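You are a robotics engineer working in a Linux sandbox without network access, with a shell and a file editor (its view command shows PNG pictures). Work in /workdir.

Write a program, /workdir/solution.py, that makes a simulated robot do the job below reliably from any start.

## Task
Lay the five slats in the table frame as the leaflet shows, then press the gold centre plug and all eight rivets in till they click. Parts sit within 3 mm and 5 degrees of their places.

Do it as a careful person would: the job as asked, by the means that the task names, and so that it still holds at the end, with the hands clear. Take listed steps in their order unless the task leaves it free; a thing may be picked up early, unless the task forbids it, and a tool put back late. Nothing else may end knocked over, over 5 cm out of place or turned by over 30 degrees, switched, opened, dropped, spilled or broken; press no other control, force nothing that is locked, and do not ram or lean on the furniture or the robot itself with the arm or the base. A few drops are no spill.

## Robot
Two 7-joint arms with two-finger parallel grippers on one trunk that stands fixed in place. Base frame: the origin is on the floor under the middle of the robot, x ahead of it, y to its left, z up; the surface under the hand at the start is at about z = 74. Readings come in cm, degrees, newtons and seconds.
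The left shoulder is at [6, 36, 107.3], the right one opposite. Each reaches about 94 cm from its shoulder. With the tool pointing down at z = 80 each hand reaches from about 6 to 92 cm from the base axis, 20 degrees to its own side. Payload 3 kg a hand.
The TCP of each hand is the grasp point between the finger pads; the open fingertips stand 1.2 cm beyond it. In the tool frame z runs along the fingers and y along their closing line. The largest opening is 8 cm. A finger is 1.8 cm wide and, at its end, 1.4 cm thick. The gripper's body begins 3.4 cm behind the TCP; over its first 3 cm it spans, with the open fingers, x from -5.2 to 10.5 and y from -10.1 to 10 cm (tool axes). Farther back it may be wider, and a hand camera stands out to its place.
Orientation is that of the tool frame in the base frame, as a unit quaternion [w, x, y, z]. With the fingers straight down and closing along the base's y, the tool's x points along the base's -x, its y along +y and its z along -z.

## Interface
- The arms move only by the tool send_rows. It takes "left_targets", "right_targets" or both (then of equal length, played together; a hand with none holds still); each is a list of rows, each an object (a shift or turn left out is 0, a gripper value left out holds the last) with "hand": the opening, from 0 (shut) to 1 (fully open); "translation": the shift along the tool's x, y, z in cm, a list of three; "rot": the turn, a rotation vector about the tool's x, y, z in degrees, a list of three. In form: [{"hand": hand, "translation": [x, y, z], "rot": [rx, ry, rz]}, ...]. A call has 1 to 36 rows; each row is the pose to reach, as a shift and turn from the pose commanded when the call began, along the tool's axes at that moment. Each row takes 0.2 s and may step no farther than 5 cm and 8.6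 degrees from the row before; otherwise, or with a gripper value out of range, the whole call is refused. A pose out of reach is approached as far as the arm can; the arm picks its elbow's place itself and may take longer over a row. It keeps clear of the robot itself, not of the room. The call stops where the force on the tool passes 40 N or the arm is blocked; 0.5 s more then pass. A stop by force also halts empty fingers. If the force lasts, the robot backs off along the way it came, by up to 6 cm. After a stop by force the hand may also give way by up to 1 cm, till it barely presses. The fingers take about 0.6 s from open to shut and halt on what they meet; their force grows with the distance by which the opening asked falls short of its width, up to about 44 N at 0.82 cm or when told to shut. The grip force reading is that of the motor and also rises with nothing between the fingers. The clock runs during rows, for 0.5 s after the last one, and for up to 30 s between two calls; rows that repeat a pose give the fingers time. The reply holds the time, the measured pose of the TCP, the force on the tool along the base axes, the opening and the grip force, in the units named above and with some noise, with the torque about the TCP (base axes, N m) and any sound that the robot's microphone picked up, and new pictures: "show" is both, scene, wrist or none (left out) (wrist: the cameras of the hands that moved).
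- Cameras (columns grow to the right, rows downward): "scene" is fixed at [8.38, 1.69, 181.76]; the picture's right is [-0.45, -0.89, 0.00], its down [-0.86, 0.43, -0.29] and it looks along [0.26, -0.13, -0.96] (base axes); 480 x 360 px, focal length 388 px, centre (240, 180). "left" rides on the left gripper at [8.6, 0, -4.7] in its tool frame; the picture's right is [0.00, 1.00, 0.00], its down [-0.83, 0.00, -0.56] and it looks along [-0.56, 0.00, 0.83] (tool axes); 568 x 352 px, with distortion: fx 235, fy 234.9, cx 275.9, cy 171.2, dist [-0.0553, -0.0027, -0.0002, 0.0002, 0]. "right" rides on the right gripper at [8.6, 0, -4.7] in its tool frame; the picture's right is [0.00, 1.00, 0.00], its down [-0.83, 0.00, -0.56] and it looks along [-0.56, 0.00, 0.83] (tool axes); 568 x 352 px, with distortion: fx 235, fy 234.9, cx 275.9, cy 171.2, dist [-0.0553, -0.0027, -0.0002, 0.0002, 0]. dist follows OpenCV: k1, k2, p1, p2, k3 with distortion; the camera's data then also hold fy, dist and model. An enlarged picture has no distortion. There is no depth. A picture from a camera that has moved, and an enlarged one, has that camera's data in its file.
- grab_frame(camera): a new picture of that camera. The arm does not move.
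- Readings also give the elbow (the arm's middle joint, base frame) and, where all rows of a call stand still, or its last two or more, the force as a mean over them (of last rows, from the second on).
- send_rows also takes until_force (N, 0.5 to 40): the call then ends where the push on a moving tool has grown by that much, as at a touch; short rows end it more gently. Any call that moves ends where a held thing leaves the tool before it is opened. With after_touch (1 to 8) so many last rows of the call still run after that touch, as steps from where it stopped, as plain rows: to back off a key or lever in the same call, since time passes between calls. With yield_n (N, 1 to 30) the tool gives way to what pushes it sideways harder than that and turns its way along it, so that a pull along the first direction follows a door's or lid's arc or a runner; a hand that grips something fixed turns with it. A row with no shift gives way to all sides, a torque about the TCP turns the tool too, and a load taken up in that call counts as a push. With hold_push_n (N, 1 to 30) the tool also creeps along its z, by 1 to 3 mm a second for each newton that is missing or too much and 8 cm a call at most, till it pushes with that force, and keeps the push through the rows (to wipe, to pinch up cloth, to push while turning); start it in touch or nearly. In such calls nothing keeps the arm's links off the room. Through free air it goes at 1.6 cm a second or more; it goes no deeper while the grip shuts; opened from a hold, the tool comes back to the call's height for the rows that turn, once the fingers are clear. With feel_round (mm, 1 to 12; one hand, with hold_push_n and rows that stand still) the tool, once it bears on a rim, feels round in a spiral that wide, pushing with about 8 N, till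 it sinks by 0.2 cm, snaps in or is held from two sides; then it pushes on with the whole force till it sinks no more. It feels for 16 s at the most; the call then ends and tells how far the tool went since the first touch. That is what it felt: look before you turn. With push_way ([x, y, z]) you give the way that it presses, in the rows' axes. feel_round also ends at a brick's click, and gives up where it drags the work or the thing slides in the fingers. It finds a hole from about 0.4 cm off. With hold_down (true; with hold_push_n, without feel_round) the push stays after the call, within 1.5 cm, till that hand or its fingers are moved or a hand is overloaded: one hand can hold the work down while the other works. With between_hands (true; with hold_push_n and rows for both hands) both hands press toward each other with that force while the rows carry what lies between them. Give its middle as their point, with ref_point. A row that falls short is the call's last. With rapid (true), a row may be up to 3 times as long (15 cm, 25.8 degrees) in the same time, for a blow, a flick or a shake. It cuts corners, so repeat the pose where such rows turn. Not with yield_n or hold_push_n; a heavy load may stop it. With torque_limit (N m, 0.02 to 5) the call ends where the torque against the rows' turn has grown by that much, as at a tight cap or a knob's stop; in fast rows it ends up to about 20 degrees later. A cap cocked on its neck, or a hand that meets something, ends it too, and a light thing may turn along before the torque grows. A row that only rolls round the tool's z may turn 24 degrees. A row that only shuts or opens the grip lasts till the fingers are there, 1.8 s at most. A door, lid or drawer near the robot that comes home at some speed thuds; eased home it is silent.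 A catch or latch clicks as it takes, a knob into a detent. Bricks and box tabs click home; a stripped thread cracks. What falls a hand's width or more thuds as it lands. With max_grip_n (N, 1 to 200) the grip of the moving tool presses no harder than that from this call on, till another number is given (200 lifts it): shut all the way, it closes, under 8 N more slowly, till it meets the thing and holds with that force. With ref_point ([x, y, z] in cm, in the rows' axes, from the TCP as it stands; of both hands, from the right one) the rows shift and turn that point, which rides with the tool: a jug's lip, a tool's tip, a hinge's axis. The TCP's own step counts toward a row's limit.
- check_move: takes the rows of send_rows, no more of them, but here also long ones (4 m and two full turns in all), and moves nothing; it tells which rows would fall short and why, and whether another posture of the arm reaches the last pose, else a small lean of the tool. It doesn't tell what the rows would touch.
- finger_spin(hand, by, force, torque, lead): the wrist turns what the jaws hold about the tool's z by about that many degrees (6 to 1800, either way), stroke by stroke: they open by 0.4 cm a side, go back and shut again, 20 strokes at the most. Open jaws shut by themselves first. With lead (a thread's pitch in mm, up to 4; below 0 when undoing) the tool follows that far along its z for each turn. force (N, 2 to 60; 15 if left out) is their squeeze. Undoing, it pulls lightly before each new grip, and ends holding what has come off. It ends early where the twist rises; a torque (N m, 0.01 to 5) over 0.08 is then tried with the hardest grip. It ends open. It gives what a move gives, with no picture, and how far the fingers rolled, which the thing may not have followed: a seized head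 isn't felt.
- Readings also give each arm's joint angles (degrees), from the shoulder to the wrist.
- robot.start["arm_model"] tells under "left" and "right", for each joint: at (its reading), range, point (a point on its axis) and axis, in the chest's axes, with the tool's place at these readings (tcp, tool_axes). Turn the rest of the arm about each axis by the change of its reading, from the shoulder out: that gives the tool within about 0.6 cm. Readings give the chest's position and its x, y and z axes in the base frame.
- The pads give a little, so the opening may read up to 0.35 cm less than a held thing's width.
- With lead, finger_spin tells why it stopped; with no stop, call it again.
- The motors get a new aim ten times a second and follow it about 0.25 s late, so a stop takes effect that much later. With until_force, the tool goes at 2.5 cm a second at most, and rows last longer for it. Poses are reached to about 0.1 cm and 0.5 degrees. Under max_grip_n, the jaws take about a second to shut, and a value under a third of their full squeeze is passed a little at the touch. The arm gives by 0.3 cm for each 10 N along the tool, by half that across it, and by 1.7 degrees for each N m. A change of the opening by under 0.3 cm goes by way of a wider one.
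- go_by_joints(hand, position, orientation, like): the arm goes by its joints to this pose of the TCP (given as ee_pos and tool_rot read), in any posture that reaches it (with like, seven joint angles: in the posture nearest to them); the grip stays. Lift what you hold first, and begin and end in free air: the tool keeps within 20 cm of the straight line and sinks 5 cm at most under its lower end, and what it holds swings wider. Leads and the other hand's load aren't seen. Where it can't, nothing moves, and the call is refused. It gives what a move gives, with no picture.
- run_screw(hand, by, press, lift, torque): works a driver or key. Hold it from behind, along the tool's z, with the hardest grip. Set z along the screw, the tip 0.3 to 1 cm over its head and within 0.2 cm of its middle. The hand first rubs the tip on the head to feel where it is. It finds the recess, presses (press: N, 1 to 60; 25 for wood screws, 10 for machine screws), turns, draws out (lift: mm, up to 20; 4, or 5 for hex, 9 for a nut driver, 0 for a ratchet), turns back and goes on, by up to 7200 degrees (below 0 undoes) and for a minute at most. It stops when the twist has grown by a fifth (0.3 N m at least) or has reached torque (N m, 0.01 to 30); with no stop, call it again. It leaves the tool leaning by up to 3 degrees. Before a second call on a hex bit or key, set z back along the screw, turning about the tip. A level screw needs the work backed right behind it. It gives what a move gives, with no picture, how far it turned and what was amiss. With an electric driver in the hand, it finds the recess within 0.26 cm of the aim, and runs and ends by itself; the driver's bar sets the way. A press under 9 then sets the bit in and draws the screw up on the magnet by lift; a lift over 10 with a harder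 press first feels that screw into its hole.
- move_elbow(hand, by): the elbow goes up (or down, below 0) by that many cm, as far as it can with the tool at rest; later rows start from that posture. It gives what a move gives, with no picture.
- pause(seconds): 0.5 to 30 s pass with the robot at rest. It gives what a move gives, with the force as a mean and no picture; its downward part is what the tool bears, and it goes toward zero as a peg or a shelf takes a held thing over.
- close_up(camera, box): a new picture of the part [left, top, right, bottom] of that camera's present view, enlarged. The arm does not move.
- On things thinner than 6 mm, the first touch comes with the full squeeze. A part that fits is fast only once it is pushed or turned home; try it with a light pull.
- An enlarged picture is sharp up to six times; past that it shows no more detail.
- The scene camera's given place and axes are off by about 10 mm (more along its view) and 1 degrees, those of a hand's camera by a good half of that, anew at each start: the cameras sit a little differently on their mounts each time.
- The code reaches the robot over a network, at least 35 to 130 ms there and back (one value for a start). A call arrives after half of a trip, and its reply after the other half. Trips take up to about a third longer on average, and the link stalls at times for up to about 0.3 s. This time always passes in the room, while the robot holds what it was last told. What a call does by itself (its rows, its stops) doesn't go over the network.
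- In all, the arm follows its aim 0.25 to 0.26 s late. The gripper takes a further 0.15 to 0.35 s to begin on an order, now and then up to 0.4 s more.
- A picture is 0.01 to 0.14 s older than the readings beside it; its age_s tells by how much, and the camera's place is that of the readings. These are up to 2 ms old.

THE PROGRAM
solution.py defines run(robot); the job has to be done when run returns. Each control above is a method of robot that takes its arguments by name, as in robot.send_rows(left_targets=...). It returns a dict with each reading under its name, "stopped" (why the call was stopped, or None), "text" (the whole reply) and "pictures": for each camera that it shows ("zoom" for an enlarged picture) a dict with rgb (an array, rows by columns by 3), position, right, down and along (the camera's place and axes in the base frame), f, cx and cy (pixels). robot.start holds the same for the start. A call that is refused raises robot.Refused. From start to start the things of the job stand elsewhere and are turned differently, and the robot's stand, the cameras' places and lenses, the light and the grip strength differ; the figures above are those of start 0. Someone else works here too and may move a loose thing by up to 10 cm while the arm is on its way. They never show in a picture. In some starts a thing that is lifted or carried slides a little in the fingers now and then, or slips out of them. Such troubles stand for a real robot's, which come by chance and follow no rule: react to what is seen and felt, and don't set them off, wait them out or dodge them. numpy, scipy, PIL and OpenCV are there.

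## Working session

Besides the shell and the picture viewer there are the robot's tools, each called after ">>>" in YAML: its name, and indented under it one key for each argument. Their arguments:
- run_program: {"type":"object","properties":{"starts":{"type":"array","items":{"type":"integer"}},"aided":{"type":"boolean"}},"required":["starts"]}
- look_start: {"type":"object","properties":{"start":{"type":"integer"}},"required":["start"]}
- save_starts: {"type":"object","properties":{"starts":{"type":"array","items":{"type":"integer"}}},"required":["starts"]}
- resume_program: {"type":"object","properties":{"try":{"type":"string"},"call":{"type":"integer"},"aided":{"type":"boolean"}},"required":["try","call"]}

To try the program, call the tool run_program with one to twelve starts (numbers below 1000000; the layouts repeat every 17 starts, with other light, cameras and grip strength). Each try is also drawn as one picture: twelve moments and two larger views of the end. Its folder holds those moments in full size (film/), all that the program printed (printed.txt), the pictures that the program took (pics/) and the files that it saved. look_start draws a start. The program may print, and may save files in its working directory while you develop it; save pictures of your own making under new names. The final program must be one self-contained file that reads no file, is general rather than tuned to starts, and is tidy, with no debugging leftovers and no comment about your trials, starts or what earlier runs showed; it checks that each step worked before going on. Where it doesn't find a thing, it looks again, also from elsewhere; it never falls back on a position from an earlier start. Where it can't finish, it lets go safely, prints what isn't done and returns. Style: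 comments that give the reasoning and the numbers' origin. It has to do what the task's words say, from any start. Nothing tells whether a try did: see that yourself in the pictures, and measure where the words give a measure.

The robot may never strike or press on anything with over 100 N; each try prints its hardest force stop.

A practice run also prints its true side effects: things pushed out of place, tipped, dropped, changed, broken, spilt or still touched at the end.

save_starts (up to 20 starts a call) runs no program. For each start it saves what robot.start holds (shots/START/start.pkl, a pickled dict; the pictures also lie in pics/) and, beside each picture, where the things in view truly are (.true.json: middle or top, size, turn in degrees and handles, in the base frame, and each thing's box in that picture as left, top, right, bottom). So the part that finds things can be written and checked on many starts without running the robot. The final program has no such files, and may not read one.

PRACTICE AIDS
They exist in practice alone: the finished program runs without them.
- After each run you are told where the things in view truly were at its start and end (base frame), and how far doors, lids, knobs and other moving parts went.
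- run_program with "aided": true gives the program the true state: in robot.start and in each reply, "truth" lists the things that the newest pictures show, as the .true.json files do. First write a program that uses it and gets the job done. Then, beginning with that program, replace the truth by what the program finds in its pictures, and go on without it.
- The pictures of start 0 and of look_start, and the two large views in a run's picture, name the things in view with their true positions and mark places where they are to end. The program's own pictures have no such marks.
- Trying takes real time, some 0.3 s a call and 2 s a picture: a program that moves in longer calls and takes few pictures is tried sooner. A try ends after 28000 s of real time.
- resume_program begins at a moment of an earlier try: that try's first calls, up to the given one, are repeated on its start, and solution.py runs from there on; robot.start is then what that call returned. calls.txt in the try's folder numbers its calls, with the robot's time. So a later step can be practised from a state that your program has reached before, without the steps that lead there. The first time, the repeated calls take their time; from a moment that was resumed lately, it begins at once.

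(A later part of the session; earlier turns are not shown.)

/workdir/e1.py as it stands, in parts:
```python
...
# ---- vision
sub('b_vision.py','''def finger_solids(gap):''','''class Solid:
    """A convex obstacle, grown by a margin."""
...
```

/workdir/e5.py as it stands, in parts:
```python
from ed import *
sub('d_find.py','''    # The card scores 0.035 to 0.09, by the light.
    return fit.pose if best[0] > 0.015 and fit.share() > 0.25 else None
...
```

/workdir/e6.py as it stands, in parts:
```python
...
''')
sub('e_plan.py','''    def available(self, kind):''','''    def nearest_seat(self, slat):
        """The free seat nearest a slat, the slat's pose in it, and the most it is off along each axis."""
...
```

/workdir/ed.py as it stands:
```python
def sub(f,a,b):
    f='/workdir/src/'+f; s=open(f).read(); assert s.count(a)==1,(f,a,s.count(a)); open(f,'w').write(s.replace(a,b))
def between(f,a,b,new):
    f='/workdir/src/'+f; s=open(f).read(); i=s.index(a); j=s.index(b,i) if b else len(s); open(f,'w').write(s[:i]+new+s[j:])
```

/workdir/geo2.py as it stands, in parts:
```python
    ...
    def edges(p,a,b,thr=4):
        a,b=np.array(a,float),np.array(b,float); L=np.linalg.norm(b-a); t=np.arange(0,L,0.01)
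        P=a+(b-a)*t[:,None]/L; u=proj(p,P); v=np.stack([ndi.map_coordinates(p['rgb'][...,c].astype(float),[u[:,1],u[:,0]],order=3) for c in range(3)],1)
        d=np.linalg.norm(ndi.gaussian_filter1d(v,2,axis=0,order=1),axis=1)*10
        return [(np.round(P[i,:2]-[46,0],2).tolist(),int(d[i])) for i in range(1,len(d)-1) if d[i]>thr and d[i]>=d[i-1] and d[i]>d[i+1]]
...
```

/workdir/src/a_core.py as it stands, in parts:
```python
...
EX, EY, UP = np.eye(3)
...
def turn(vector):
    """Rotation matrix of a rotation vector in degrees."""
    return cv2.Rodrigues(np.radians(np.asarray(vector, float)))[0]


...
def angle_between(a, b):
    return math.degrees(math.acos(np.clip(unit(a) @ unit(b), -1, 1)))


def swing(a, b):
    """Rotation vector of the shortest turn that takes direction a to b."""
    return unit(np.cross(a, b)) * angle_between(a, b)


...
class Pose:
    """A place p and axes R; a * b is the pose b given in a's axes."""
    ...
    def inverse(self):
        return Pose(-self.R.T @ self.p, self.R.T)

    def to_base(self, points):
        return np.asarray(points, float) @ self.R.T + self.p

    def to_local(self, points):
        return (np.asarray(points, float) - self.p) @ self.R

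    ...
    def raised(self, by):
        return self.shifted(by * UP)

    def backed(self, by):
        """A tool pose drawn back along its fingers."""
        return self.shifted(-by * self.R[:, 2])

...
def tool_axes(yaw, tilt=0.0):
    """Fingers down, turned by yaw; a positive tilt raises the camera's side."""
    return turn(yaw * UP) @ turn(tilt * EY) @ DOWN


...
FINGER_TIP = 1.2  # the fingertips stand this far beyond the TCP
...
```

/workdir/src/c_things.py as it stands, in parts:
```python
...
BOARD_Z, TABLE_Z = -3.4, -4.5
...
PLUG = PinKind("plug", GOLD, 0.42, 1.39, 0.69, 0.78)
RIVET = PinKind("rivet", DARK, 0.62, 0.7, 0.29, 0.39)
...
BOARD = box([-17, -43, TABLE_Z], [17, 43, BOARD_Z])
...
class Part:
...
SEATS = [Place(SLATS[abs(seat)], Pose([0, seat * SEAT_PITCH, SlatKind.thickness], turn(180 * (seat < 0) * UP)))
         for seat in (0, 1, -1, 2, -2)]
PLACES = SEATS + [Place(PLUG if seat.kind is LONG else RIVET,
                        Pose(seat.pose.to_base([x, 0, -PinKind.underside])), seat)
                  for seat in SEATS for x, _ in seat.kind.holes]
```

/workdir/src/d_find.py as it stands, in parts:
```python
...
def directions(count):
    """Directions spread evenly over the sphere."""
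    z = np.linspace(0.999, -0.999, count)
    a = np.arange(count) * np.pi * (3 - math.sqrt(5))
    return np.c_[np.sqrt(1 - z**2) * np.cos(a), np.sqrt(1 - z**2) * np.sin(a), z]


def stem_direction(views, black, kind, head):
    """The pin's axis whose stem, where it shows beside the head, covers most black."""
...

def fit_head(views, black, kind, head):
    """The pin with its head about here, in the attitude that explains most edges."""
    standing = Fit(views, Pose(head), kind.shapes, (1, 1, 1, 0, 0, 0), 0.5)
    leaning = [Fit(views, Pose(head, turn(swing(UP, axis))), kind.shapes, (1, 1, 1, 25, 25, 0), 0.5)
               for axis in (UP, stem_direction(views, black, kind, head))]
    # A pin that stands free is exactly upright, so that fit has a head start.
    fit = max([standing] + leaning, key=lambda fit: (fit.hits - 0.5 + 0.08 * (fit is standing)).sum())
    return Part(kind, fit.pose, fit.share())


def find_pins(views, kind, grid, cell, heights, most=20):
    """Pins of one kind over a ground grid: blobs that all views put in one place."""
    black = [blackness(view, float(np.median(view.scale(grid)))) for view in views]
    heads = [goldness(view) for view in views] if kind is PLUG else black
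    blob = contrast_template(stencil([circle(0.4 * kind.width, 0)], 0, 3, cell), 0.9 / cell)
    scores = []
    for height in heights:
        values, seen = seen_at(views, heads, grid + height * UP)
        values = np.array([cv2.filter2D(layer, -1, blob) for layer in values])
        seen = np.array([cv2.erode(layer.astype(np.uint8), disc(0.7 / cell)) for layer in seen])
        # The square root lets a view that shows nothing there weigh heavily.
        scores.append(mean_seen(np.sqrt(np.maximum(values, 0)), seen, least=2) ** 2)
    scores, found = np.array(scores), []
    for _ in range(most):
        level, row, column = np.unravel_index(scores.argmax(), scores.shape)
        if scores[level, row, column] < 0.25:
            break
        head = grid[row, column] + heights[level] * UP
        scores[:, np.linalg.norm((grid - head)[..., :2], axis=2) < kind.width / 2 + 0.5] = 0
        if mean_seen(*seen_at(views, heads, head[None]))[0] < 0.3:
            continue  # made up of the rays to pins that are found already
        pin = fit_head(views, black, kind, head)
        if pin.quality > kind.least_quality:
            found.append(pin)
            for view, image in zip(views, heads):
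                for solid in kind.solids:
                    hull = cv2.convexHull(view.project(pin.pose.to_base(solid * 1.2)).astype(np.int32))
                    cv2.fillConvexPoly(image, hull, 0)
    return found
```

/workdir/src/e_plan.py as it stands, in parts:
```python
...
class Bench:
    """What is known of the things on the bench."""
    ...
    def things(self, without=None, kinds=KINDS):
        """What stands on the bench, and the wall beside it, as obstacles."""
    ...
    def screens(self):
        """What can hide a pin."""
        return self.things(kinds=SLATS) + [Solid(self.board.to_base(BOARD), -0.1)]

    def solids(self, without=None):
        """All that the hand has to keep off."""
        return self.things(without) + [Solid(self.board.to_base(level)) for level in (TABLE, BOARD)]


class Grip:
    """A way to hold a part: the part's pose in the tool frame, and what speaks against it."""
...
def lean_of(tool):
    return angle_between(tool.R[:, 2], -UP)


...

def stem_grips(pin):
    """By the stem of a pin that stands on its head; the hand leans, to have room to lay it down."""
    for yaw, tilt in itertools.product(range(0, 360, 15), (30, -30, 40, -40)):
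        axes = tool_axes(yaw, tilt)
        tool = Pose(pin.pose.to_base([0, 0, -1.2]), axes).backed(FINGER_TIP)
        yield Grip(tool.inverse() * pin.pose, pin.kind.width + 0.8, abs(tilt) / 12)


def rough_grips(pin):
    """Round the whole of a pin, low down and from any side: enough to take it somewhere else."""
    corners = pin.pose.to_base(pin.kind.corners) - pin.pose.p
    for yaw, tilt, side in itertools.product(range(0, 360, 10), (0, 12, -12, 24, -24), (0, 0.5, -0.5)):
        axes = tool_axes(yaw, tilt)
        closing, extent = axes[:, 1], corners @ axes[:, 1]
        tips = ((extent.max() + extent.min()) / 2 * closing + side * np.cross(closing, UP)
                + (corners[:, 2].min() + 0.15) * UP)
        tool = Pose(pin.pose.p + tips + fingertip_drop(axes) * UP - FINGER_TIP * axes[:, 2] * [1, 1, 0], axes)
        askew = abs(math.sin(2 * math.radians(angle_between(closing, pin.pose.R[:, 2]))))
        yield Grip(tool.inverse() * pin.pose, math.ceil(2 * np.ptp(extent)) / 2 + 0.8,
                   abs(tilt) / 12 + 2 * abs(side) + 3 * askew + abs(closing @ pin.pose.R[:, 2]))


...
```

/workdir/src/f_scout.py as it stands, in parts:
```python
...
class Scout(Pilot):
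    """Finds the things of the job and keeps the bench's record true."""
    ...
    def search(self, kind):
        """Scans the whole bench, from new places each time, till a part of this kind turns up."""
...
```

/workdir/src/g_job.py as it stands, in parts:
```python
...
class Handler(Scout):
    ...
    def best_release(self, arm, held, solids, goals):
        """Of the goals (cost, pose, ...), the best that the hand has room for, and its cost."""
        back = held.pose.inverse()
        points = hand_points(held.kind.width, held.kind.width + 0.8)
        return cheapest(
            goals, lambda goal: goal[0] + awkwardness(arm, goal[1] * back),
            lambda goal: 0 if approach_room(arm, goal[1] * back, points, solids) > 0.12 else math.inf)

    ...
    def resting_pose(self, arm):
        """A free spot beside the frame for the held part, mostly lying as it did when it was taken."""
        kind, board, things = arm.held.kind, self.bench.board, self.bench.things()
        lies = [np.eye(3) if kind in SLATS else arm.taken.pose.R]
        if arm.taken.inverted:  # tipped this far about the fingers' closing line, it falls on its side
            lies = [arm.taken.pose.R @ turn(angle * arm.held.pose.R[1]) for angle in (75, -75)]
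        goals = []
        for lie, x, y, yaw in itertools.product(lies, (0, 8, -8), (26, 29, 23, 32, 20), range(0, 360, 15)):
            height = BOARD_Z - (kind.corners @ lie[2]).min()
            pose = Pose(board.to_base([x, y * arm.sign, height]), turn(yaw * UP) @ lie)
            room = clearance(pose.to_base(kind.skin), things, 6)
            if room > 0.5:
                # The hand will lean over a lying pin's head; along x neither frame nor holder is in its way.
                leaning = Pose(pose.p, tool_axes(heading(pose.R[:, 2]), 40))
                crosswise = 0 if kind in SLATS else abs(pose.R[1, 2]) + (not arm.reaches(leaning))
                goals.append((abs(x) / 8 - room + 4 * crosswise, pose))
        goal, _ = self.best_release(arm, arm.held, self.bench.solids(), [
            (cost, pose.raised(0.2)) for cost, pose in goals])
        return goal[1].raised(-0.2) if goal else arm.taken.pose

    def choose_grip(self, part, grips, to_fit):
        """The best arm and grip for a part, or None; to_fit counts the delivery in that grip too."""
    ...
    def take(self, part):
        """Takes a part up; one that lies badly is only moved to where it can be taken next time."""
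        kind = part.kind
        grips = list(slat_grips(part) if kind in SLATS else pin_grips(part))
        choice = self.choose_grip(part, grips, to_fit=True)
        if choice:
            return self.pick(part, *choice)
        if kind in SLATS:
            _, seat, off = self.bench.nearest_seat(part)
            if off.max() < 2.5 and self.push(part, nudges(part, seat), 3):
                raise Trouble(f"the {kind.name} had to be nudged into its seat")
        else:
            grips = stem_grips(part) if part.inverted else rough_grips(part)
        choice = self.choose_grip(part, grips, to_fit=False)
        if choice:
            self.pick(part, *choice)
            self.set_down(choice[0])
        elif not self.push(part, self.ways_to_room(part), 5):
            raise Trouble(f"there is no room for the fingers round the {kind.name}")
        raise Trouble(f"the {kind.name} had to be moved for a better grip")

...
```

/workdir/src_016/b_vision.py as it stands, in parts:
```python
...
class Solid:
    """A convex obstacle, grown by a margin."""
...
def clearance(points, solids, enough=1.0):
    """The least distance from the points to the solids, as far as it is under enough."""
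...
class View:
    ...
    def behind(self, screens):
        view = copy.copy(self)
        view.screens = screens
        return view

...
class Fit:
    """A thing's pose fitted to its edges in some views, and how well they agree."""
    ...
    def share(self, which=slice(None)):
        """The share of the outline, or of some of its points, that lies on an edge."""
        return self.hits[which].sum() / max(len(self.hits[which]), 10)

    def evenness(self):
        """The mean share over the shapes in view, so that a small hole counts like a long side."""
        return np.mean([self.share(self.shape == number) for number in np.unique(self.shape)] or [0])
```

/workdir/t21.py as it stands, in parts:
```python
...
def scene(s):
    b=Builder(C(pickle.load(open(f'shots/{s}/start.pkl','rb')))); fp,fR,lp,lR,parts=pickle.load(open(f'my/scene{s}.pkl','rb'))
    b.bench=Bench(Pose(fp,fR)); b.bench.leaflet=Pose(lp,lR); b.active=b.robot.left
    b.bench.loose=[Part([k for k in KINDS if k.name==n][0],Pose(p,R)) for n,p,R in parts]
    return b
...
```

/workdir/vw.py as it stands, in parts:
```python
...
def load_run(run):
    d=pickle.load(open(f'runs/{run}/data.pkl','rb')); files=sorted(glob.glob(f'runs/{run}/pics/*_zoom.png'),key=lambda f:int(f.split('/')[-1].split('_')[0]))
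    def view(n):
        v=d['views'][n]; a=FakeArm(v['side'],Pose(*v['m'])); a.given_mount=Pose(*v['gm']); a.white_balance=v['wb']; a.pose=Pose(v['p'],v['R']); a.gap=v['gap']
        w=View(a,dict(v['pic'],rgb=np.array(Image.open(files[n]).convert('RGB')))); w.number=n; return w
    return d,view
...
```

```bash
cd /workdir && sed -n 290,540p src/g_job.py
```

```text
    def clear_of_hole(arm, tool, hole):
        """The tool's pose, drawn back toward its camera till the held pin doesn't cover the hole."""
        rim = hole + circle(arm.held.kind.hole_radius, 0)
        cover = [Solid(piece, 0.4) for piece in arm.held.pieces + finger_solids(arm.gap)]
        for distance in np.arange(0, 6.1, 0.5):
            pose = tool.shifted(distance * unit(tool.R[:, 0] * [1, 1, 0]))
            if not screened(arm.mount.p, pose.to_local(rim), cover).any():
                break
        return pose

    # ---- slats

    def lay_slat(self, arm):
        bench, kind = self.bench, arm.held.kind
        place, release, view = self.hover(arm, 2.6, [15, 20, 4])
        self.track_frame([view])
        if self.frame_lost:
            raise Trouble("the table frame is not where it was")
        seat = Pose(place.pose.p, release.R)
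        tool = bench.frame * seat * arm.held.pose.inverse()
        # A finger is all but as thick as the gap between two slats, so its tip stays
        # above the neighbour, and the slat settles between the spacers when let go.
        tips = tool.p[2] - fingertip_drop(tool.R)
        floor = bench.frame.p[2] + (kind.thickness if bench.fitted else 0.6)
        tool = tool.raised(max(0.0, floor + 0.1 - tips))
        arm.settle_at(tool.raised(0.8))
        arm.move(tool, step=0.15, until_force=4)
        must_hold(arm)
        self.let_go(arm, 0.5)
        # It counts as loose till it is seen to lie in its seat.
        slat = arm.taken
        slat.pose = bench.frame * seat
        bench.loose.append(slat)
        views = self.look_closely(arm, kind, slat.pose)
        found = self.measure(views, kind, slat.pose)
        if found is None:
            self.unsure_at = slat.pose.p
            raise Trouble(f"the {kind.name} is not where it was laid")
        slat.pose = found.pose
        if not self.accept_slat(slat, views):
            raise Trouble(f"the {kind.name} does not lie in its seat")

    def accept_slat(self, slat, views):
        """Counts a loose slat as fitted if the views show it lying in a free seat."""
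        bench = self.bench
        if bench.nearest_seat(slat)[2].max() > 2.5:
            return False
        self.track_frame(views)
        place, _, off = bench.nearest_seat(slat)
        # Spacers and ring leave it no more play than this; caught on one, it is 0.5 cm higher.
        if (off > [0.35, 0.25, 0.3]).any():
            return False
        lies = bench.frame.inverse() * slat.pose
        level = Pose(np.r_[lies.p[:2], place.pose.p[2]], turn(heading(lies.R[:, 0]) * UP))
        bench.loose.remove(slat)
        bench.fitted[place] = Part(slat.kind, level)
        return True

    # ---- pins

    def find_hole(self, view, place):
        """The middle of the slat's hole over a pin's place, in the frame's axes.

        Pressing shifts the loose frame a little; the hole shows by how much.
        """
        bench, slat = self.bench, self.bench.fitted[place.slat]
        holes = slat.pose.to_base([[x, 0, 0] for x, _ in slat.kind.holes])
        number = np.linalg.norm(holes - place.pose.p, axis=1).argmin()
        pose = bench.frame * slat.pose
        views, hole = [view.without(pieces_of(bench.fitted_parts(PINS)))], slat.kind.shapes[1 + number]
        rough = Fit(views, pose, [slat.kind.shapes[0], hole], [0.4, 0.3, 0, 0, 0, 0], 0.4)
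        fit = Fit(views, rough.pose, [hole], [0.2, 0.2, 0, 0, 0, 0], 0.25)
        self.frame_lost = fit.share() < 0.5
        if self.frame_lost:
            raise Trouble(f"the hole in the {slat.kind.name} is not where it was")
        bench.frame = bench.frame.shifted(fit.pose.p - pose.p)
        return holes[number]

    def set_pin(self, arm):
        bench, kind = self.bench, arm.held.kind
        place, release, view = self.hover(arm, STEM + 2.6, [1.5, 2.5, 1.5])
        hole, rail_hole, seated = self.find_hole(view, place), place.pose.p, place.pose.p[2]
        heard = len(self.robot.sounds)

        def tool_at(point, height):
            return bench.frame * Pose([*point[:2], seated + height], release.R) * arm.held.pose.inverse()

        # One picture tells least along the line of sight, so a miss is sought that way.
        toward_camera = bench.frame.R.T @ unit(arm.pose.R[:, 0] * [1, 1, 0])
        for offset in (0, 0.2, -0.2, 0.4, -0.4):
            point = hole + offset * toward_camera
            arm.settle_at(tool_at(point, STEM + 0.4), within=0.08)
            arm.move(tool_at(point, STEM - 0.9), step=0.12, until_force=4)
            must_hold(arm)
            if arm.pose.p[2] < tool_at(point, STEM - 0.5).p[2]:
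                break
        else:
            raise Trouble(f"the {kind.name} does not go into the slat")
        # If the two holes differ, the stem now draws the slat's over the rail's.
        rail_hole = rail_hole + (point - hole) / 2
        for offset in (0, 0.2, -0.2, 0.35, -0.35):
            point = rail_hole + offset * EX
            arm.move(tool_at(point, 1.1), step=0.15, rest=0)
            if not arm.move(tool_at(point, release.p[2] - seated), step=0.1, until_force=4):
                break
            if arm.pose.p[2] < tool_at(point, 0.58).p[2]:  # 0.7 would be on top of the rail
                break
        else:
            raise Trouble(f"the {kind.name} does not go into the rail")
        must_hold(arm)
        self.let_go(arm, 0.8)
        slat = bench.fitted[place.slat]
        slat.pose.p[0] = np.clip(slat.pose.p[0], -0.1, 0.1)  # the stem's play in the holes
        bench.fitted[place] = Part(kind, place.pose)
        self.press(place, heard)

    def accept_pin(self, pin):
        """Presses a loose pin home if it stands in a free hole, unless that has been tried."""
        bench = self.bench
        for place in bench.free_places(pin.kind):
            off = np.abs(bench.frame.to_local(pin.pose.p) - place.pose.p)
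            if pin.upright and pin.failures == 1 and (off < [0.4, 0.4, 1.0]).all():
                bench.loose.remove(pin)
                bench.fitted[place] = Part(pin.kind, place.pose)
                self.press(place, len(self.robot.sounds))
                return True
        return False

    def press(self, place, heard):
        """Presses a pin's head with the shut fingertips till it clicks.

        The barb passes at under 6 N. With no click since so many sounds were
        heard, the pin counts as loose again unless it is seen to be home.
        """
        top = self.bench.frame.to_base(place.pose.p + PinKind.top * UP)
        found = self.touching([top + 1.1 * UP])
        if found is None:
            raise Trouble(f"there is no room to press the {place.kind.name}")
        arm, (tool,) = found
        self.travel(arm, tool.raised(1.4), 0)
        arm.settle_at(tool)
        for force in (6, 10, 16, 25):
            arm.move(tool.raised(-1.3 - force / 25), step=0.08, until_force=force)  # 10 N bend the arm 0.3 cm
            arm.move(tool.raised(-0.5), step=0.3, rest=0)
            if "snap" in self.robot.sounds[heard:]:
                return
        if not self.is_home(self.look_closely(arm, place.kind, Pose(top)), place):
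            pin = self.bench.fitted.pop(place)
            pin.pose, pin.failures, self.unsure_at = self.bench.frame * place.pose.raised(0.5), 1, top
            self.bench.loose.append(pin)
            raise Trouble(f"the {place.kind.name} did not click home")

    def is_home(self, views, place):
        """Whether a pin's head lies on its slat; resting on its barb it stands 0.45 cm higher."""
        pose = self.bench.frame * place.pose
        views = [view.behind(self.bench.screens()) for view in views]
        fit = Fit(views, pose, place.kind.shapes[:1], [0.3, 0.3, 0.5, 0, 0, 0], 0.5)
        return fit.share() > 0.5 and (np.abs(fit.pose.p - pose.p) < [0.3, 0.3, 0.2]).all()

    def inspect(self):
        """Looks the finished top over, and presses again where a pin doesn't look home."""
        bench = self.bench
        views = self.look(self.active, bench.frame.to_base(box([-9, -14, 1], [9, 14, 3])), [
            (bench.frame.p, sight(direction, 35), 27) for direction in (45, -45)])
        self.track_frame(views)
        if self.frame_lost:
            raise Trouble("the slats are not where they were")
        for place in PLACES:
            if place.slat and place in bench.fitted and not self.is_home(views, place):
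                self.press(place, len(self.robot.sounds))

    # ---- the whole

    def recover(self):
        """After a trouble: lifts the hand clear and makes sure of what is in doubt."""
        arm = self.active
        arm.move(no_lower_than(arm.aim, self.bench.board.p[2] + CARRY_Z), step=0.8)
        if arm.held and arm.empty:
            arm.held, self.unsure_at = None, arm.pose.p
        elif arm.held:
            arm.held.failures += 1
            if arm.held.kind in SLATS or arm.held.failures > 1 or not arm.holds(arm.held.kind):
                self.set_down(arm)
        if self.frame_lost:
            self.find_frame_again(arm)
        if self.unsure_at is not None:
            self.scan_round(self.unsure_at)
            self.unsure_at = None

    def persist(self, step, *arguments):
        """Runs a step, again and again if it meets trouble."""
        for self.troubles in range(MOST_TROUBLES):
            try:
                if self.troubles and self.bench:
                    self.recover()
                return step(*arguments)
            except Trouble as trouble:
                if isinstance(trouble, Lost) or self.troubles == MOST_TROUBLES - 1:
                    raise
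                print("trying again:", trouble)

    def fit_next(self, kind):
        if not self.active.held:
            part, views = self.locate(kind)
            if self.accept_slat(part, views) if kind in SLATS else self.accept_pin(part):
                return
            self.take(part)
        (self.lay_slat if kind in SLATS else self.set_pin)(self.active)

    def build(self):
        self.persist(self.find_bench)
        for arm in self.robot.arms:
            self.persist(self.calibrate_camera, arm)
            self.persist(self.scan_side, arm)
        for _ in range(3):
            for kind in KINDS:
                while self.bench.free_places(kind):
                    self.persist(self.fit_next, kind)
            self.persist(self.inspect)
            if len(self.bench.fitted) == len(PLACES):
                return

    def withdraw(self):
        """Puts down what is still held and takes the hand away from the work."""
        if self.active and self.active.held:
            self.set_down(self.active)
        self.park()

    def undone(self):
        fitted = self.bench.fitted if self.bench else {}
        return [place.kind.name for place in PLACES if place not in fitted]


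def run(robot):
    builder = Builder(robot)
    for step in (builder.build, lambda: builder.persist(builder.withdraw)):
        try:
            step()
        except Trouble as trouble:
            print("gave up:", trouble)
    undone = builder.undone()
    print("not done: " + ", ".join(undone) if undone else "done: all slats laid, all pins home")
```

```bash
cd /workdir && cat off.py ed.py mk.sh lg.sh; echo ------; cat t34.py; echo ------; cat t31.py; echo -----; cat t21.py; echo ----; cat t33.py
```

```text
"""offline harness: fake arms on saved views"""
from dv import *
import glob as _g
src=''.join(open(f).read() for f in sorted(_g.glob('src/[a-g]_*.py')))
exec(compile(src,'src','exec'),globals())
class FakeArm:
    def __init__(s,side,mount):
        s.side=side; s.mount=s.given_mount=mount; s.white_balance=np.ones(3,np.float32); s.sign=1 if side=='left' else -1
def views_of(d):
    arms={}; out=[]
    for v in d['views']:
        a=arms.setdefault(v['side'],FakeArm(v['side'],Pose(v['mp'],v['mR'])))
        a.pose=Pose(v['p'],v['R']); a.gap=v['gap']
        w=View(a,v['pic']); w.tag=v['tag']; w.truth=v['truth']; out.append(w)
    return arms,out
def truth(d,key): return [t for t in d['truth'] if key in t['name']]
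def draw(view,items,k=1,edges=None,mask=False):
    im=np.clip(view.rgb,0,255).astype(np.uint8).copy()
    if mask: im[view.free==0]//=2
    im=cv2.resize(im,None,fx=k,fy=k,interpolation=cv2.INTER_CUBIC)
    for pose,shapes in items:
        P,N,S=outline(view,pose,shapes); u=(view.project(pose.to_base(P))+.5)*k-.5
        for a in u: cv2.circle(im,(int(round(a[0])),int(round(a[1]))),0,(0,255,255),-1)
    if edges is not None:
        for a in (edges.pixels[edges.found]+.5)*k-.5: cv2.circle(im,(int(round(a[0])),int(round(a[1]))),0,(255,0,0),-1)
    return im
def calibrated(s):
    cal=pickle.load(open('my/cal.pkl','rb')); d=load(s); arms,V=views_of(d)
    for side,a in arms.items():
        c=cal[s,side]; a.mount=Pose(*c[:2]); a.F=Pose(*c[2:])
        v=[v for v in V if v.arm is a and v.tag=='cal'][0]
        G=a.F.to_base(ground_grid([-10,-10],[10,10],BOARD_Z,.5)); u=v.project(G); px=sample(v.rgb,u)[v.sees(u)]
        g=px[:,1]/(px[:,0]+1); m=np.median(px[g>np.percentile(g,70)],0); a.white_balance=(np.array([.86,1,.88])*m[1]/m).astype(np.float32)
    for v in V: v.rgb=v.rgb*v.arm.white_balance
    return d,arms,V
def sub(f,a,b):
    f='/workdir/src/'+f; s=open(f).read(); assert s.count(a)==1,(f,a,s.count(a)); open(f,'w').write(s.replace(a,b))
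def between(f,a,b,new):
    f='/workdir/src/'+f; s=open(f).read(); i=s.index(a); j=s.index(b,i) if b else len(s); open(f,'w').write(s[:i]+new+s[j:])
#!/bin/bash
cd /workdir; cat src/[a-g]_*.py > solution.py; [ "$1" = final ] || cat src/z_dev.py $@ >> solution.py; python3 -m py_compile solution.py
#!/bin/bash
# lg.sh RUN : short log; lg.sh RUN a b : full lines a..b
f=/workdir/runs/$1/log.txt
if [ -z "$2" ]; then grep -n 'trying\|gave\|not done\|STOP.*\(left the\|blocked\)\|Error\|> fit_next' $f | cut -c1-120 | sed 's/ F \[.*STOP/ STOP/'
else sed -n "$2,$3p" $f | sed -e 's/ el \[.*q \[[^]]*\]//' -e 's/; the commanded.*//' -e 's/stopped in row \([0-9]*\) ([a-z]* hand)/r\1/' -e 's/  */ /g' | grep -v '^ *# pic\|> track_frame\|> measure_held\|> choose_grip\|^ <[a-z ]* P\[' | cut -c1-${W:-150}; fi
------
from vw import *
import re
class C:
    def __init__(s,st): s.start=st
R=Robot(C(pickle.load(open('shots/16/start.pkl','rb'))))
s=src[src.index('    def reaches(self, pose):'):src.index('    def line(self')]
s=s[:s.index('        return (WRIST')]+'        return angle_between(forearm, along), along@below, span\n'
import textwrap; exec(textwrap.dedent(s).replace('def reaches','def wrist'))
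for run in sorted(r[5:] for r in glob.glob('runs/017_start*')):
    d=pickle.load(open(f'runs/{run}/data.pkl','rb')); last=None
    for l in open(f'runs/{run}/log.txt'):
        m=re.search(r' el \[(.*?)\] q \[(.*?)\]',l)
        if m: last=np.array(m[2].split(),int); el=m[1]
        m=re.search(r'# picture (\d+)',l)
        if m:
            v=d['views'][int(m[1])]; w=wrist(getattr(R,v['side']),Pose(v['p'],v['R']))
            if w[0]<30 or abs(last[2])>30: print(run,m[1],v['side'][0],v['p'].round(),'lean %.0f'%lean_of(Pose(v['p'],v['R'])),'bend %.0f below %.2f span %.0f'%w,last,el)
------
from vw import *
import re
def num(s): return np.array([float(x) for x in s.split()])
run='017_start11'; d,view=load_run(run); L=open(f'runs/{run}/log.txt').read().splitlines()
m=re.search(r'P\[(.*?)\] y(\S+)',[l for l in L if '< calibrate_camera' in l][0]); F=Pose(num(m[1]),turn(float(m[2])*UP))
B=Bench(F); ims=[]
rng=np.random.default_rng(0)
for vs,p in (((119,120),[53.76,41.6,74.75]),((126,127),[53.73,41.58,74.67])):
    V=[view(n).behind(B.screens()) for n in vs]; p=np.array(p)
    res=[]
    for k in range(40):
        ax=unit(np.array([-.35,.75,-.45])+rng.normal(size=3)*.2)
        f=Fit(V,Pose(p+rng.normal(size=3)*.2,turn(swing(UP,ax))),RIVET.shapes,(1,1,1,25,25,0),.5 if k%2 else .25); res.append(((f.hits-.5).sum(),f,k%2))
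    res.sort(key=lambda r:-r[0])
    for s,f,k in res[::4]: print(s,k,f.pose.p,f.pose.R[:,2],'%.2f'%f.share(),len(f.hits))
    f=res[0][1]
    for v,e in zip(V,f.edges):
        im=draw(v,[(f.pose,RIVET.shapes)],2,e); c=(v.project(f.pose.p)*2).astype(int); ims.append(im[c[1]-150:c[1]+200,c[0]-250:c[0]+150])
    print()
sheet(ims,4,'a.png')
-----
"""offline: lying pin anywhere, one hole left"""
from off import *
import time,sys
from multiprocessing import Pool
class C:
    def __init__(s,st): s.start=st
def scene(s):
    b=Builder(C(pickle.load(open(f'shots/{s}/start.pkl','rb')))); fp,fR,lp,lR,parts=pickle.load(open(f'my/scene{s}.pkl','rb'))
    b.bench=Bench(Pose(fp,fR)); b.bench.leaflet=Pose(lp,lR); b.active=b.robot.left
    b.bench.loose=[Part([k for k in KINDS if k.name==n][0],Pose(p,R)) for n,p,R in parts]
    return b
def lying(kind,board,x,y,yaw):
    R=turn(yaw*UP)@turn((79 if kind is RIVET else 71.5)*EY)
    ground=BOARD_Z if abs(x)<16 and abs(y)<42 else TABLE_Z
    return Part(kind,Pose(board.to_base([x,y,ground-(kind.corners@R[2]).min()]),R))
def desc(b,part,ch):
    arm,g=ch; t=g.tool(part.pose)
    return '%s pitch %.0f lean %.0f yaw %.0f'%(arm.side[0],np.degrees(np.arctan2(-g.held.R[0,2],-g.held.R[2,2])),lean_of(t),arm.yaw_and_lean(t)[0])
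def case(n):
    rng=np.random.default_rng(n); s=[0,1,2,4,5,6,8,9,10,11,12,13,15,16][n%14]; b=scene(s); B=b.bench; B.loose=[]
    kind=PLUG if n%5==0 else RIVET
    free=[p for p in PLACES if p.kind is kind][rng.integers(8 if kind is RIVET else 1)]
    for p in PLACES:
        if p is not free and (kind is RIVET or p.kind in SLATS): B.fitted[p]=Part(p.kind,p.pose)
    while 1:
        part=lying(kind,B.board,rng.uniform(-16,16),rng.uniform(-45,45),rng.uniform(0,360))
        if clearance(part.pose.to_base(kind.corners),B.things()+[Solid(B.board.to_base(BOARD),-.05)])>0.0: break
    B.loose=[part]; out='%d s%d %s hole %s at %s h%.0f:'%(n,s,kind.name,free.pose.p[:2].tolist(),B.board.to_local(part.pose.p)[:2].round().tolist(),heading(part.pose.R[:,2])); t0=time.time()
    for k in range(3):
        b.troubles=k
        ch=b.choose_grip(part,list(pin_grips(part)),True)
        if ch: out+=' DIRECT '+desc(b,part,ch); break
        ch=b.choose_grip(part,rough_grips(part),False)
        if not ch: out+=' NOGRIP'; break
        arm,g=ch; B.loose=[]; arm.held=Part(kind,g.held); arm.taken=part; b.active=arm
        part.pose=b.resting_pose(arm); arm.held=None; B.loose=[part]
        out+=' rough(%.0f)->%s h%.0f'%(angle_between(g.tool(part.pose).R[:,1],part.pose.R[:,2]),B.board.to_local(part.pose.p)[:2].round().tolist(),heading(part.pose.R[:,2]))
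    return out+' t%.0f'%(time.time()-t0)
if __name__=='__main__':
    with Pool(int(sys.argv[3])) as p:
        for o in p.imap(case,range(int(sys.argv[1]),int(sys.argv[2]))): print(o,flush=True)
----
import re,glob,numpy as np
def num(s): return np.array([float(x) for x in s.split()])
rows=[]
for f in sorted(glob.glob('runs/01[2-7]_start*/log.txt')):
    L=open(f).read().splitlines()
    c=[l for l in L if '< calibrate_camera' in l]
    if not c: continue
    m=re.search(r'P\[(.*?)\] y(\S+)',c[0]); F=num(m[1]); prev=None
    for i,l in enumerate(L):
        m=re.search(r'\. t(\d+) (\w*) .*? l (\d+) \[(.*?)\] y(-?\d+) l(\d+).* el \[(.*?)\] q \[(.*?)\]',l)
        if m:
            e=num(m[7]); rows.append((F[1]+61-e[1],f[5:-8],i+1,F[:2].round(),num(m[4]).round(),m[5],e,num(m[8]).astype(int),'BLOCKED' if 'blocked' in l else '',prev)); prev=(num(m[4]).round(),m[5],num(m[8])[2])
rows.sort(key=lambda r:r[0])
for r in rows[:28]: print('%.0f'%r[0],*r[1:])
print(len(rows),np.percentile([r[0] for r in rows],[1,5,25,50]))
```

```bash
cd /workdir && cp -r src src_017 && python3 - <<'EOF'
from ed import *
sub('g_job.py','''        goal, _ = self.best_release(arm, arm.held, self.bench.solids(), [
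            (cost, pose.raised(0.2)) for cost, pose in goals])
''','''        # Fingers that reach below the part have to let it go a little above the bench.
        goal, _ = self.best_release(arm, arm.held, self.bench.solids(), [
            (cost + 3 * gap, pose.raised(0.2 + gap)) for cost, pose in goals for gap in (0, 0.3, 0.6)])
''')
EOF
cat > t35.py <<'EOF'
"""offline: inverted / propped pin anywhere"""
from t21 import *
def case(n):
    rng=np.random.default_rng(n); s=[0,1,2,4,5,6,8,9,10,11,12,13,15,16][n%14]; b=scene(s); B=b.bench; B.loose=[]
    kind=PLUG if n%5==0 else RIVET
    free=[p for p in PLACES if p.kind is kind][rng.integers(8 if kind is RIVET else 1)]
    for p in PLACES:
        if p is not free and (kind is RIVET or p.kind in SLATS): B.fitted[p]=Part(p.kind,p.pose)
    while 1:
        x,y=rng.uniform(-16,16),rng.uniform(-45,45); R=turn(rng.uniform(0,360)*UP)@turn(180*EY)
        ground=BOARD_Z if abs(x)<16 and abs(y)<42 else TABLE_Z
        if math.hypot(x,y)<13: ground=1.4+.5; 
        part=Part(kind,Pose(B.board.to_base([x,y,ground+.5-.5*(ground>0)]),R))
        if clearance(part.pose.to_base(kind.corners),B.things()+[Solid(B.board.to_base(BOARD),-.05)])>-0.01: break
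    B.loose=[part]; out='%d s%d %s at %s:'%(n,s,kind.name,B.board.to_local(part.pose.p).round().tolist()); t0=time.time()
    ch=b.choose_grip(part,stem_grips(part),False)
    if not ch: return out+' NOGRIP'
    arm,g=ch; B.loose=[]; arm.held=Part(kind,g.held); arm.taken=part; b.active=arm
    pose=b.resting_pose(arm); t=pose*g.held.inverse()
    return out+' %s -> %s axis %s gap %.2f lean %.0f'%(arm.side[0],B.board.to_local(pose.p).round(1),pose.R[:,2].round(2),(pose.to_base(kind.corners)[:,2].min()-B.board.p[2]-BOARD_Z),lean_of(t))+(' SAME' if pose is part.pose else '')+' t%.0f'%(time.time()-t0)
if __name__=='__main__':
    with Pool(int(sys.argv[3])) as p:
        for o in p.imap(case,range(int(sys.argv[1]),int(sys.argv[2]))): print(o,flush=True)
EOF
nproc; python3 t35.py 0 20 2
```

```text
2
0 s0 plug at [4.0, -21.0, -3.0]: r -> [  8. -26.  -2.] axis [-0.97 -0.   -0.26] gap 0.00 lean 45 t2
1 s1 rivet at [14.0, -32.0, -3.0]: r -> [  0.  -23.   -2.7] axis [-0.84  0.48 -0.26] gap 0.00 lean 45 t1
2 s2 rivet at [-6.0, 28.0, -3.0]: l -> [-6.4 28.3 -2.9] axis [ 0.  0. -1.] gap -0.00 lean 30 SAME t3
3 s4 rivet at [-8.0, 27.0, -3.0]: l -> [ 8.  29.  -2.1] axis [-0.93 -0.25 -0.26] gap 0.60 lean 45 t3
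4 s5 rivet at [3.0, -11.0, 2.0]: r -> [  0.  -20.   -2.7] axis [-0.84  0.48 -0.26] gap -0.00 lean 45 t2
5 s6 plug at [10.0, 28.0, -3.0]: l -> [ 8.  20.  -1.7] axis [-0.84 -0.48 -0.26] gap 0.30 lean 45 t2
6 s8 rivet at [16.0, 12.0, -3.0]: NOGRIP
7 s9 rivet at [13.0, 25.0, -3.0]: l -> [-0.  26.  -2.7] axis [-0.48 -0.84 -0.26] gap -0.00 lean 45 t2
8 s10 rivet at [16.0, -16.0, -3.0]: r -> [ -0.  -23.   -2.7] axis [-0.84  0.48 -0.26] gap -0.00 lean 45 t1
9 s11 rivet at [-7.0, 9.0, 2.0]: l -> [ 8.  32.  -2.1] axis [-0.97  0.   -0.26] gap 0.60 lean 45 t2
10 s12 plug at [15.0, -26.0, -3.0]: r -> [ -0. -23.  -2.] axis [-0.48  0.84 -0.26] gap -0.00 lean 45 t2
11 s13 rivet at [-0.0, 9.0, 2.0]: l -> [-0.   9.1  1.9] axis [ 0.  0. -1.] gap 4.80 lean 30 SAME t3
12 s15 rivet at [14.0, -28.0, -3.0]: r -> [  8.  -26.   -2.1] axis [-0.93  0.25 -0.26] gap 0.60 lean 45 t2
13 s16 rivet at [11.0, 28.0, -3.0]: l -> [11.4 28.  -2.9] axis [-0.  0. -1.] gap -0.00 lean 30 SAME t2
14 s0 rivet at [-4.0, 18.0, -3.0]: l -> [ 8.  32.  -2.1] axis [-0.93 -0.25 -0.26] gap 0.60 lean 45 t2
15 s1 plug at [6.0, 28.0, -3.0]: l -> [ 0.  32.  -1.4] axis [-0.   -0.97 -0.26] gap 0.60 lean 45 t2
16 s2 rivet at [11.0, -41.0, -3.0]: r -> [ 11.3 -41.   -2.9] axis [ 0. -0. -1.] gap -0.00 lean 30 SAME t2
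17 s4 rivet at [-11.0, 5.0, 2.0]: r -> [  8.  -26.   -2.1] axis [-0.97  0.   -0.26] gap 0.60 lean 45 t2
18 s5 rivet at [7.0, -20.0, -3.0]: r -> [  7.  -19.7  -2.9] axis [ 0.  0. -1.] gap -0.00 lean 30 SAME t2
19 s6 rivet at [14.0, -20.0, -3.0]: r -> [  8.  -23.   -2.7] axis [-0.68  0.68 -0.26] gap 0.00 lean 45 t1
```

```bash
cd /workdir && grep -n "0.2 + gap" src/g_job.py && python3 - <<'EOF'
from ed import *
sub('g_job.py','''        if arm.taken.inverted:  # tipped this far about the fingers' closing line, it falls on its side
            lies = [arm.taken.pose.R @ turn(angle * arm.held.pose.R[1]) for angle in (75, -75)]
''','''        if arm.taken.inverted:  # tipped past 37 degrees a rivet falls on its side, the plug past 53
            lies = [arm.taken.pose.R @ turn(angle * arm.held.pose.R[1]) for angle in (65, -65)]
''')
EOF
python3 t35.py 0 20 2
```

```text
49:            (cost + 3 * gap, pose.raised(0.2 + gap)) for cost, pose in goals for gap in (0, 0.3, 0.6)])
0 s0 plug at [4.0, -21.0, -3.0]: r -> [  8. -23.  -2.] axis [-0.45  0.78 -0.42] gap 0.00 lean 35 t1
1 s1 rivet at [14.0, -32.0, -3.0]: r -> [  0.  -23.   -2.6] axis [-0.78  0.45 -0.42] gap -0.00 lean 35 t2
2 s2 rivet at [-6.0, 28.0, -3.0]: l -> [-0.  23.  -2.6] axis [ 0.45 -0.78 -0.42] gap -0.00 lean 35 t1
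3 s4 rivet at [-8.0, 27.0, -3.0]: l -> [-0.  26.  -2.6] axis [-0.64 -0.64 -0.42] gap 0.00 lean 35 t1
4 s5 rivet at [3.0, -11.0, 2.0]: r -> [  0.  -23.   -2.6] axis [-0.64  0.64 -0.42] gap -0.00 lean 35 t1
5 s6 plug at [10.0, 28.0, -3.0]: l -> [ 0. 26. -2.] axis [-0.64 -0.64 -0.42] gap -0.00 lean 35 t2
6 s8 rivet at [16.0, 12.0, -3.0]: NOGRIP
7 s9 rivet at [13.0, 25.0, -3.0]: l -> [-0.  29.  -2.6] axis [-0.45 -0.78 -0.42] gap -0.00 lean 35 t1
8 s10 rivet at [16.0, -16.0, -3.0]: r -> [ -0.  -23.   -2.6] axis [-0.78  0.45 -0.42] gap -0.00 lean 35 t1
9 s11 rivet at [-7.0, 9.0, 2.0]: l -> [ 0.  26.  -2.6] axis [-0.64 -0.64 -0.42] gap 0.00 lean 35 t1
10 s12 plug at [15.0, -26.0, -3.0]: r -> [ -0. -23.  -2.] axis [-0.45  0.78 -0.42] gap -0.00 lean 35 t1
11 s13 rivet at [-0.0, 9.0, 2.0]: l -> [-0.  26.  -2.6] axis [-0.64 -0.64 -0.42] gap 0.00 lean 35 t1
12 s15 rivet at [14.0, -28.0, -3.0]: r -> [  8.  -20.   -2.6] axis [-0.64  0.64 -0.42] gap -0.00 lean 35 t1
13 s16 rivet at [11.0, 28.0, -3.0]: l -> [-0.  23.  -2.6] axis [ 0.45 -0.78 -0.42] gap -0.00 lean 35 t1
14 s0 rivet at [-4.0, 18.0, -3.0]: l -> [-0.  26.  -2.6] axis [-0.64 -0.64 -0.42] gap -0.00 lean 35 t2
15 s1 plug at [6.0, 28.0, -3.0]: l -> [-0. 23. -2.] axis [ 0.45 -0.78 -0.42] gap -0.00 lean 35 t1
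16 s2 rivet at [11.0, -41.0, -3.0]: r -> [  8.  -23.   -2.6] axis [-0.78  0.45 -0.42] gap -0.00 lean 35 t2
17 s4 rivet at [-11.0, 5.0, 2.0]: r -> [  8.  -23.   -2.6] axis [-0.45  0.78 -0.42] gap -0.00 lean 35 t1
18 s5 rivet at [7.0, -20.0, -3.0]: r -> [  8.  -23.   -2.6] axis [-0.64  0.64 -0.42] gap 0.00 lean 35 t1
19 s6 rivet at [14.0, -20.0, -3.0]: r -> [  0.  -23.   -2.6] axis [-0.64  0.64 -0.42] gap -0.00 lean 35 t1
```

```bash
cd /workdir && python3 - <<'EOF'
from ed import *
between('e_plan.py','def stem_grips(pin):','def rough_grips','''def stem_grips(pin):
    """By a stem that points upward; the hand leans, to have room to lay the pin down."""
    for yaw, tilt in itertools.product(range(0, 360, 15), (30, -30, 40, -40)):
        axes = tool_axes(yaw, tilt)
        askew = abs(axes[:, 1] @ pin.pose.R[:, 2])
        if pin.pose.R[2, 2] < -0.2 and askew < 0.2:
            tool = Pose(pin.pose.to_base([0, 0, -1.2]), axes).backed(FINGER_TIP)
            yield Grip(tool.inverse() * pin.pose, pin.kind.width + 0.8, abs(tilt) / 12 + 5 * askew)


''')
sub('e_plan.py','''                   abs(tilt) / 12 + 2 * abs(side) + 3 * askew + abs(closing @ pin.pose.R[:, 2]))''',
'''                   abs(tilt) / 12 + 2 * abs(side) + 3 * askew + abs(closing @ pin.pose.R[:, 2])
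                   + 8 * pin.inverted)''')
sub('g_job.py','grips = stem_grips(part) if part.inverted else rough_grips(part)','grips = [*stem_grips(part), *rough_grips(part)]')
between('g_job.py','''        lies = [np.eye(3) if kind in SLATS''','''            height = BOARD_Z - (kind.corners''','''        # Tipped past 37 degrees, a rivet that stood on its head falls on its side; the plug past 53.
        tips = (65, -65, 0) if arm.taken.inverted else (0,)
        goals = []
        for tip, x, y, yaw in itertools.product(tips, (0, 8, -8), (26, 29, 23, 32, 20), range(0, 360, 15)):
            lie = np.eye(3) if kind in SLATS else arm.taken.pose.R @ turn(tip * arm.held.pose.R[1])
''')
sub('g_job.py','goals.append((abs(x) / 8 - room + 4 * crosswise, pose))','goals.append((abs(x) / 8 - room + 4 * crosswise - abs(tip) / 5, pose))')
EOF
sed -i 's/ch=b.choose_grip(part,stem_grips(part),False)/ch=b.choose_grip(part,[*stem_grips(part),*rough_grips(part)],False)/' t35.py; python3 t35.py 0 8 2; cat t25.py; cat vw.py
```

```text
0 s0 plug at [4.0, -21.0, -3.0]: r -> [  8. -23.  -2.] axis [-0.45  0.78 -0.42] gap 0.00 lean 35 t2
1 s1 rivet at [14.0, -32.0, -3.0]: r -> [  0.  -23.   -2.6] axis [-0.78  0.45 -0.42] gap -0.00 lean 35 t3
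2 s2 rivet at [-6.0, 28.0, -3.0]: l -> [-0.  23.  -2.6] axis [ 0.45 -0.78 -0.42] gap -0.00 lean 35 t3
3 s4 rivet at [-8.0, 27.0, -3.0]: l -> [-0.  26.  -2.6] axis [-0.64 -0.64 -0.42] gap 0.00 lean 35 t3
4 s5 rivet at [3.0, -11.0, 2.0]: r -> [  0.  -23.   -2.6] axis [-0.64  0.64 -0.42] gap -0.00 lean 35 t3
5 s6 plug at [10.0, 28.0, -3.0]: l -> [ 0. 26. -2.] axis [-0.64 -0.64 -0.42] gap -0.00 lean 35 t2
6 s8 rivet at [16.0, 12.0, -3.0]: l -> [ 8.  26.  -2.9] axis [-0. -0. -1.] gap -0.00 lean 0 t4
7 s9 rivet at [13.0, 25.0, -3.0]: l -> [-0.  26.  -2.6] axis [-0.45 -0.78 -0.42] gap -0.00 lean 35 t3
"""replay pin measures of logged runs"""
from vw import *
import re,sys
from multiprocessing import Pool
def num(s): return np.array([float(x) for x in s.split()])
def go(run):
    d,view=load_run(run); L=open(f'runs/{run}/log.txt').read().splitlines(); out=[]
    m=re.search(r'P\[(.*?)\] y(\S+)',[l for l in L if '< calibrate_camera' in l][0]); F=Pose(num(m[1]),turn(float(m[2])*UP))
    s=Scout.__new__(Scout); s.bench=Bench(F)
    for p in SEATS: s.bench.fitted[p]=Part(p.kind,p.pose)
    for i,l in enumerate(L):
        m=re.search(r'> measure \[v(\d+), v(\d+)\] (rivet|plug) P\[(.*?)\]',l)
        if not m: continue
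        o=re.search(r'< measure <\w+ P\[(.*?)\] y\S+ l(\S+) q(\S+)',L[i+1])
        r=s.measure([view(int(m[1])),view(int(m[2]))],RIVET if m[3]=='rivet' else PLUG,Pose(num(m[4])))
        new=r and (r.pose.p,round(angle_between(r.pose.R[:,2],UP)),round(r.quality,2))
        if bool(o)!=bool(r) or (o and (np.linalg.norm(num(o[1])-r.pose.p)>0.04 or abs(float(o[2])-new[1])>2)):
            out.append('%s v%s old %s new %s'%(run,m[1],o and o.groups(),new))
    return out
if __name__=='__main__':
    with Pool(2) as p:
        for o in p.imap(go,sys.argv[1:]):
            for l in o: print(l,flush=True)
"""vw.py RUN out cols items...   item: v12 (view) or f7 (fit overlay)"""
import sys,pickle,glob
from off import *
from PIL import Image
def load_run(run):
    d=pickle.load(open(f'runs/{run}/data.pkl','rb')); files=sorted(glob.glob(f'runs/{run}/pics/*_zoom.png'),key=lambda f:int(f.split('/')[-1].split('_')[0]))
    def view(n):
        v=d['views'][n]; a=FakeArm(v['side'],Pose(*v['m'])); a.given_mount=Pose(*v['gm']); a.white_balance=v['wb']; a.pose=Pose(v['p'],v['R']); a.gap=v['gap']
        w=View(a,dict(v['pic'],rgb=np.array(Image.open(files[n]).convert('RGB')))); w.number=n; return w
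    return d,view
if __name__=='__main__':
    d,view=load_run(sys.argv[1]); ims=[]
    for it in sys.argv[4:]:
        n=int(it[1:])
        if it[0]=='v': ims.append(np.clip(view(n).rgb,0,255).astype(np.uint8))
        else:
            f=d['fits'][n]; at=0
            for k,c in zip(f['views'],f['counts']):
                v=view(k); im=np.clip(v.rgb,0,255).astype(np.uint8).copy()
                for u,h in zip(v.project(Pose(*f['pose']).to_base(f['points'][at:at+c])),f['hits'][at:at+c]): cv2.circle(im,(int(round(u[0])),int(round(u[1]))),1,(0,255,255) if h else (255,0,0),-1)
                at+=c; ims.append(im)
    sheet(ims,int(sys.argv[3]),sys.argv[2])
```

```bash
cd /workdir && python3 - <<'EOF'
from ed import *
between('d_find.py','def fit_head(views, black, kind, head):','def find_pins','''PIN_LEEWAY = [1, 1, 1, 25, 25, 0]


def fit_head(views, black, kind, head):
    """The pin with its head about here, in the attitude that explains most edges."""
    standing = Fit(views, Pose(head), kind.shapes, [1, 1, 1, 0, 0, 0], 0.5)
    leaning = [Fit(views, Pose(head, turn(swing(UP, axis))), kind.shapes, PIN_LEEWAY, 0.5)
               for axis in (UP, stem_direction(views, black, kind, head))]
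    # A pin that stands free is exactly upright, so that fit has a head start.
    fit = max([standing] + leaning, key=lambda fit: fit.merit(0.08 * (fit is standing)))
    return Part(kind, fit.pose, fit.share())


def fit_fallen(views, kind, pose):
    """The same by a long search; beside its own shadow, a fallen pin fits only from a close guess."""
    def best_of(starts):
        return max((Fit(views, start, kind.shapes, PIN_LEEWAY, 0.35) for start in starts), key=Fit.merit)

    best = best_of([pose] + [Pose(pose.p, turn(swing(UP, axis))) for axis in directions(60)])
    steps = np.diag([0.2, 0.2, 0.3, 14, 14, 0])[:5]
    while True:
        fit = best_of(map(best.pose.nudged, np.r_[steps, -steps]))
        if fit.merit() <= best.merit():
            return Part(kind, best.pose, best.share())
        best = fit


''')
sub('b_vision.py','''    def evenness(self):''','''    def merit(self, head_start=0.0):
        """Outline that lies on an edge counts for a fit, the rest against it."""
        return (self.hits - 0.5 + head_start).sum()

    def evenness(self):''')
EOF
cat > t36.py <<'EOF'
"""replay pin measures of logged runs: plain and long search"""
from vw import *
import re,sys,time
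from multiprocessing import Pool
def num(s): return np.array([float(x) for x in s.split()])
def go(run):
    try: d,view=load_run(run)
    except Exception: return []
    L=open(f'runs/{run}/log.txt').read().splitlines(); out=[]
    m=re.search(r'P\[(.*?)\] y(\S+)',[l for l in L if '< calibrate_camera' in l][0]); F=Pose(num(m[1]),turn(float(m[2])*UP))
    s=Scout.__new__(Scout); s.bench=Bench(F)
    for p in SEATS: s.bench.fitted[p]=Part(p.kind,p.pose)
    for i,l in enumerate(L):
        m=re.search(r'> measure \[v(\d+), v(\d+)\] (rivet|plug) P\[(.*?)\]',l)
        if not m: continue
        o=re.search(r'< measure <\w+ P\[(.*?)\] y\S+ l(\S+) q(\S+)',L[i+1])
        if o and float(o[2])<0.1 and float(o[3])>0.7: continue
        kind=RIVET if m[3]=='rivet' else PLUG
        V=[view(int(m[k])).behind(s.bench.screens()) for k in (1,2)]; t=time.time()
        r=fit_fallen(V,kind,Pose(num(o[1] if o else m[4])))
        room=clearance(r.pose.to_base([[0,0,0]]),s.bench.solids()); room2=clearance(r.pose.to_base(kind.corners),s.bench.solids())
        out.append('%s v%s %s at %s old %s new q%.2f l%.0f d%.2f core %.2f all %.2f t%.1f'%(run,m[1],m[3][0],F.to_local(r.pose.p).round(1),o and 'l%.0f q%s'%(float(o[2]),o[3]),r.quality,angle_between(r.pose.R[:,2],UP),np.linalg.norm(r.pose.p-num(o[1] if o else m[4])),room,room2,time.time()-t))
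    return out
if __name__=='__main__':
    with Pool(2) as p:
        for o in p.imap(go,sys.argv[1:]):
            for l in o: print(l,flush=True)
EOF
python3 t36.py $(ls runs | grep '^01[4-7]') | sed 's/_start/./'
```

```text
multiprocessing.pool.RemoteTraceback: 
"""
Traceback (most recent call last):
  File "/workdir/t36.py", line 10, in go
    m=re.search(r'P\[(.*?)\] y(\S+)',[l for l in L if '< calibrate_camera' in l][0]); F=Pose(num(m[1]),turn(float(m[2])*UP))
                                     ~~~~~~~~~~~~~~~~~~~~~~~~~~~~~~~~~~~~~~~~~~~^^^
IndexError: list index out of range
"""

The above exception was the direct cause of the following exception:

Traceback (most recent call last):
  File "/workdir/t36.py", line 26, in <module>
    for o in p.imap(go,sys.argv[1:]):
             ~~~~~~^^^^^^^^^^^^^^^^^
IndexError: list index out of range
```

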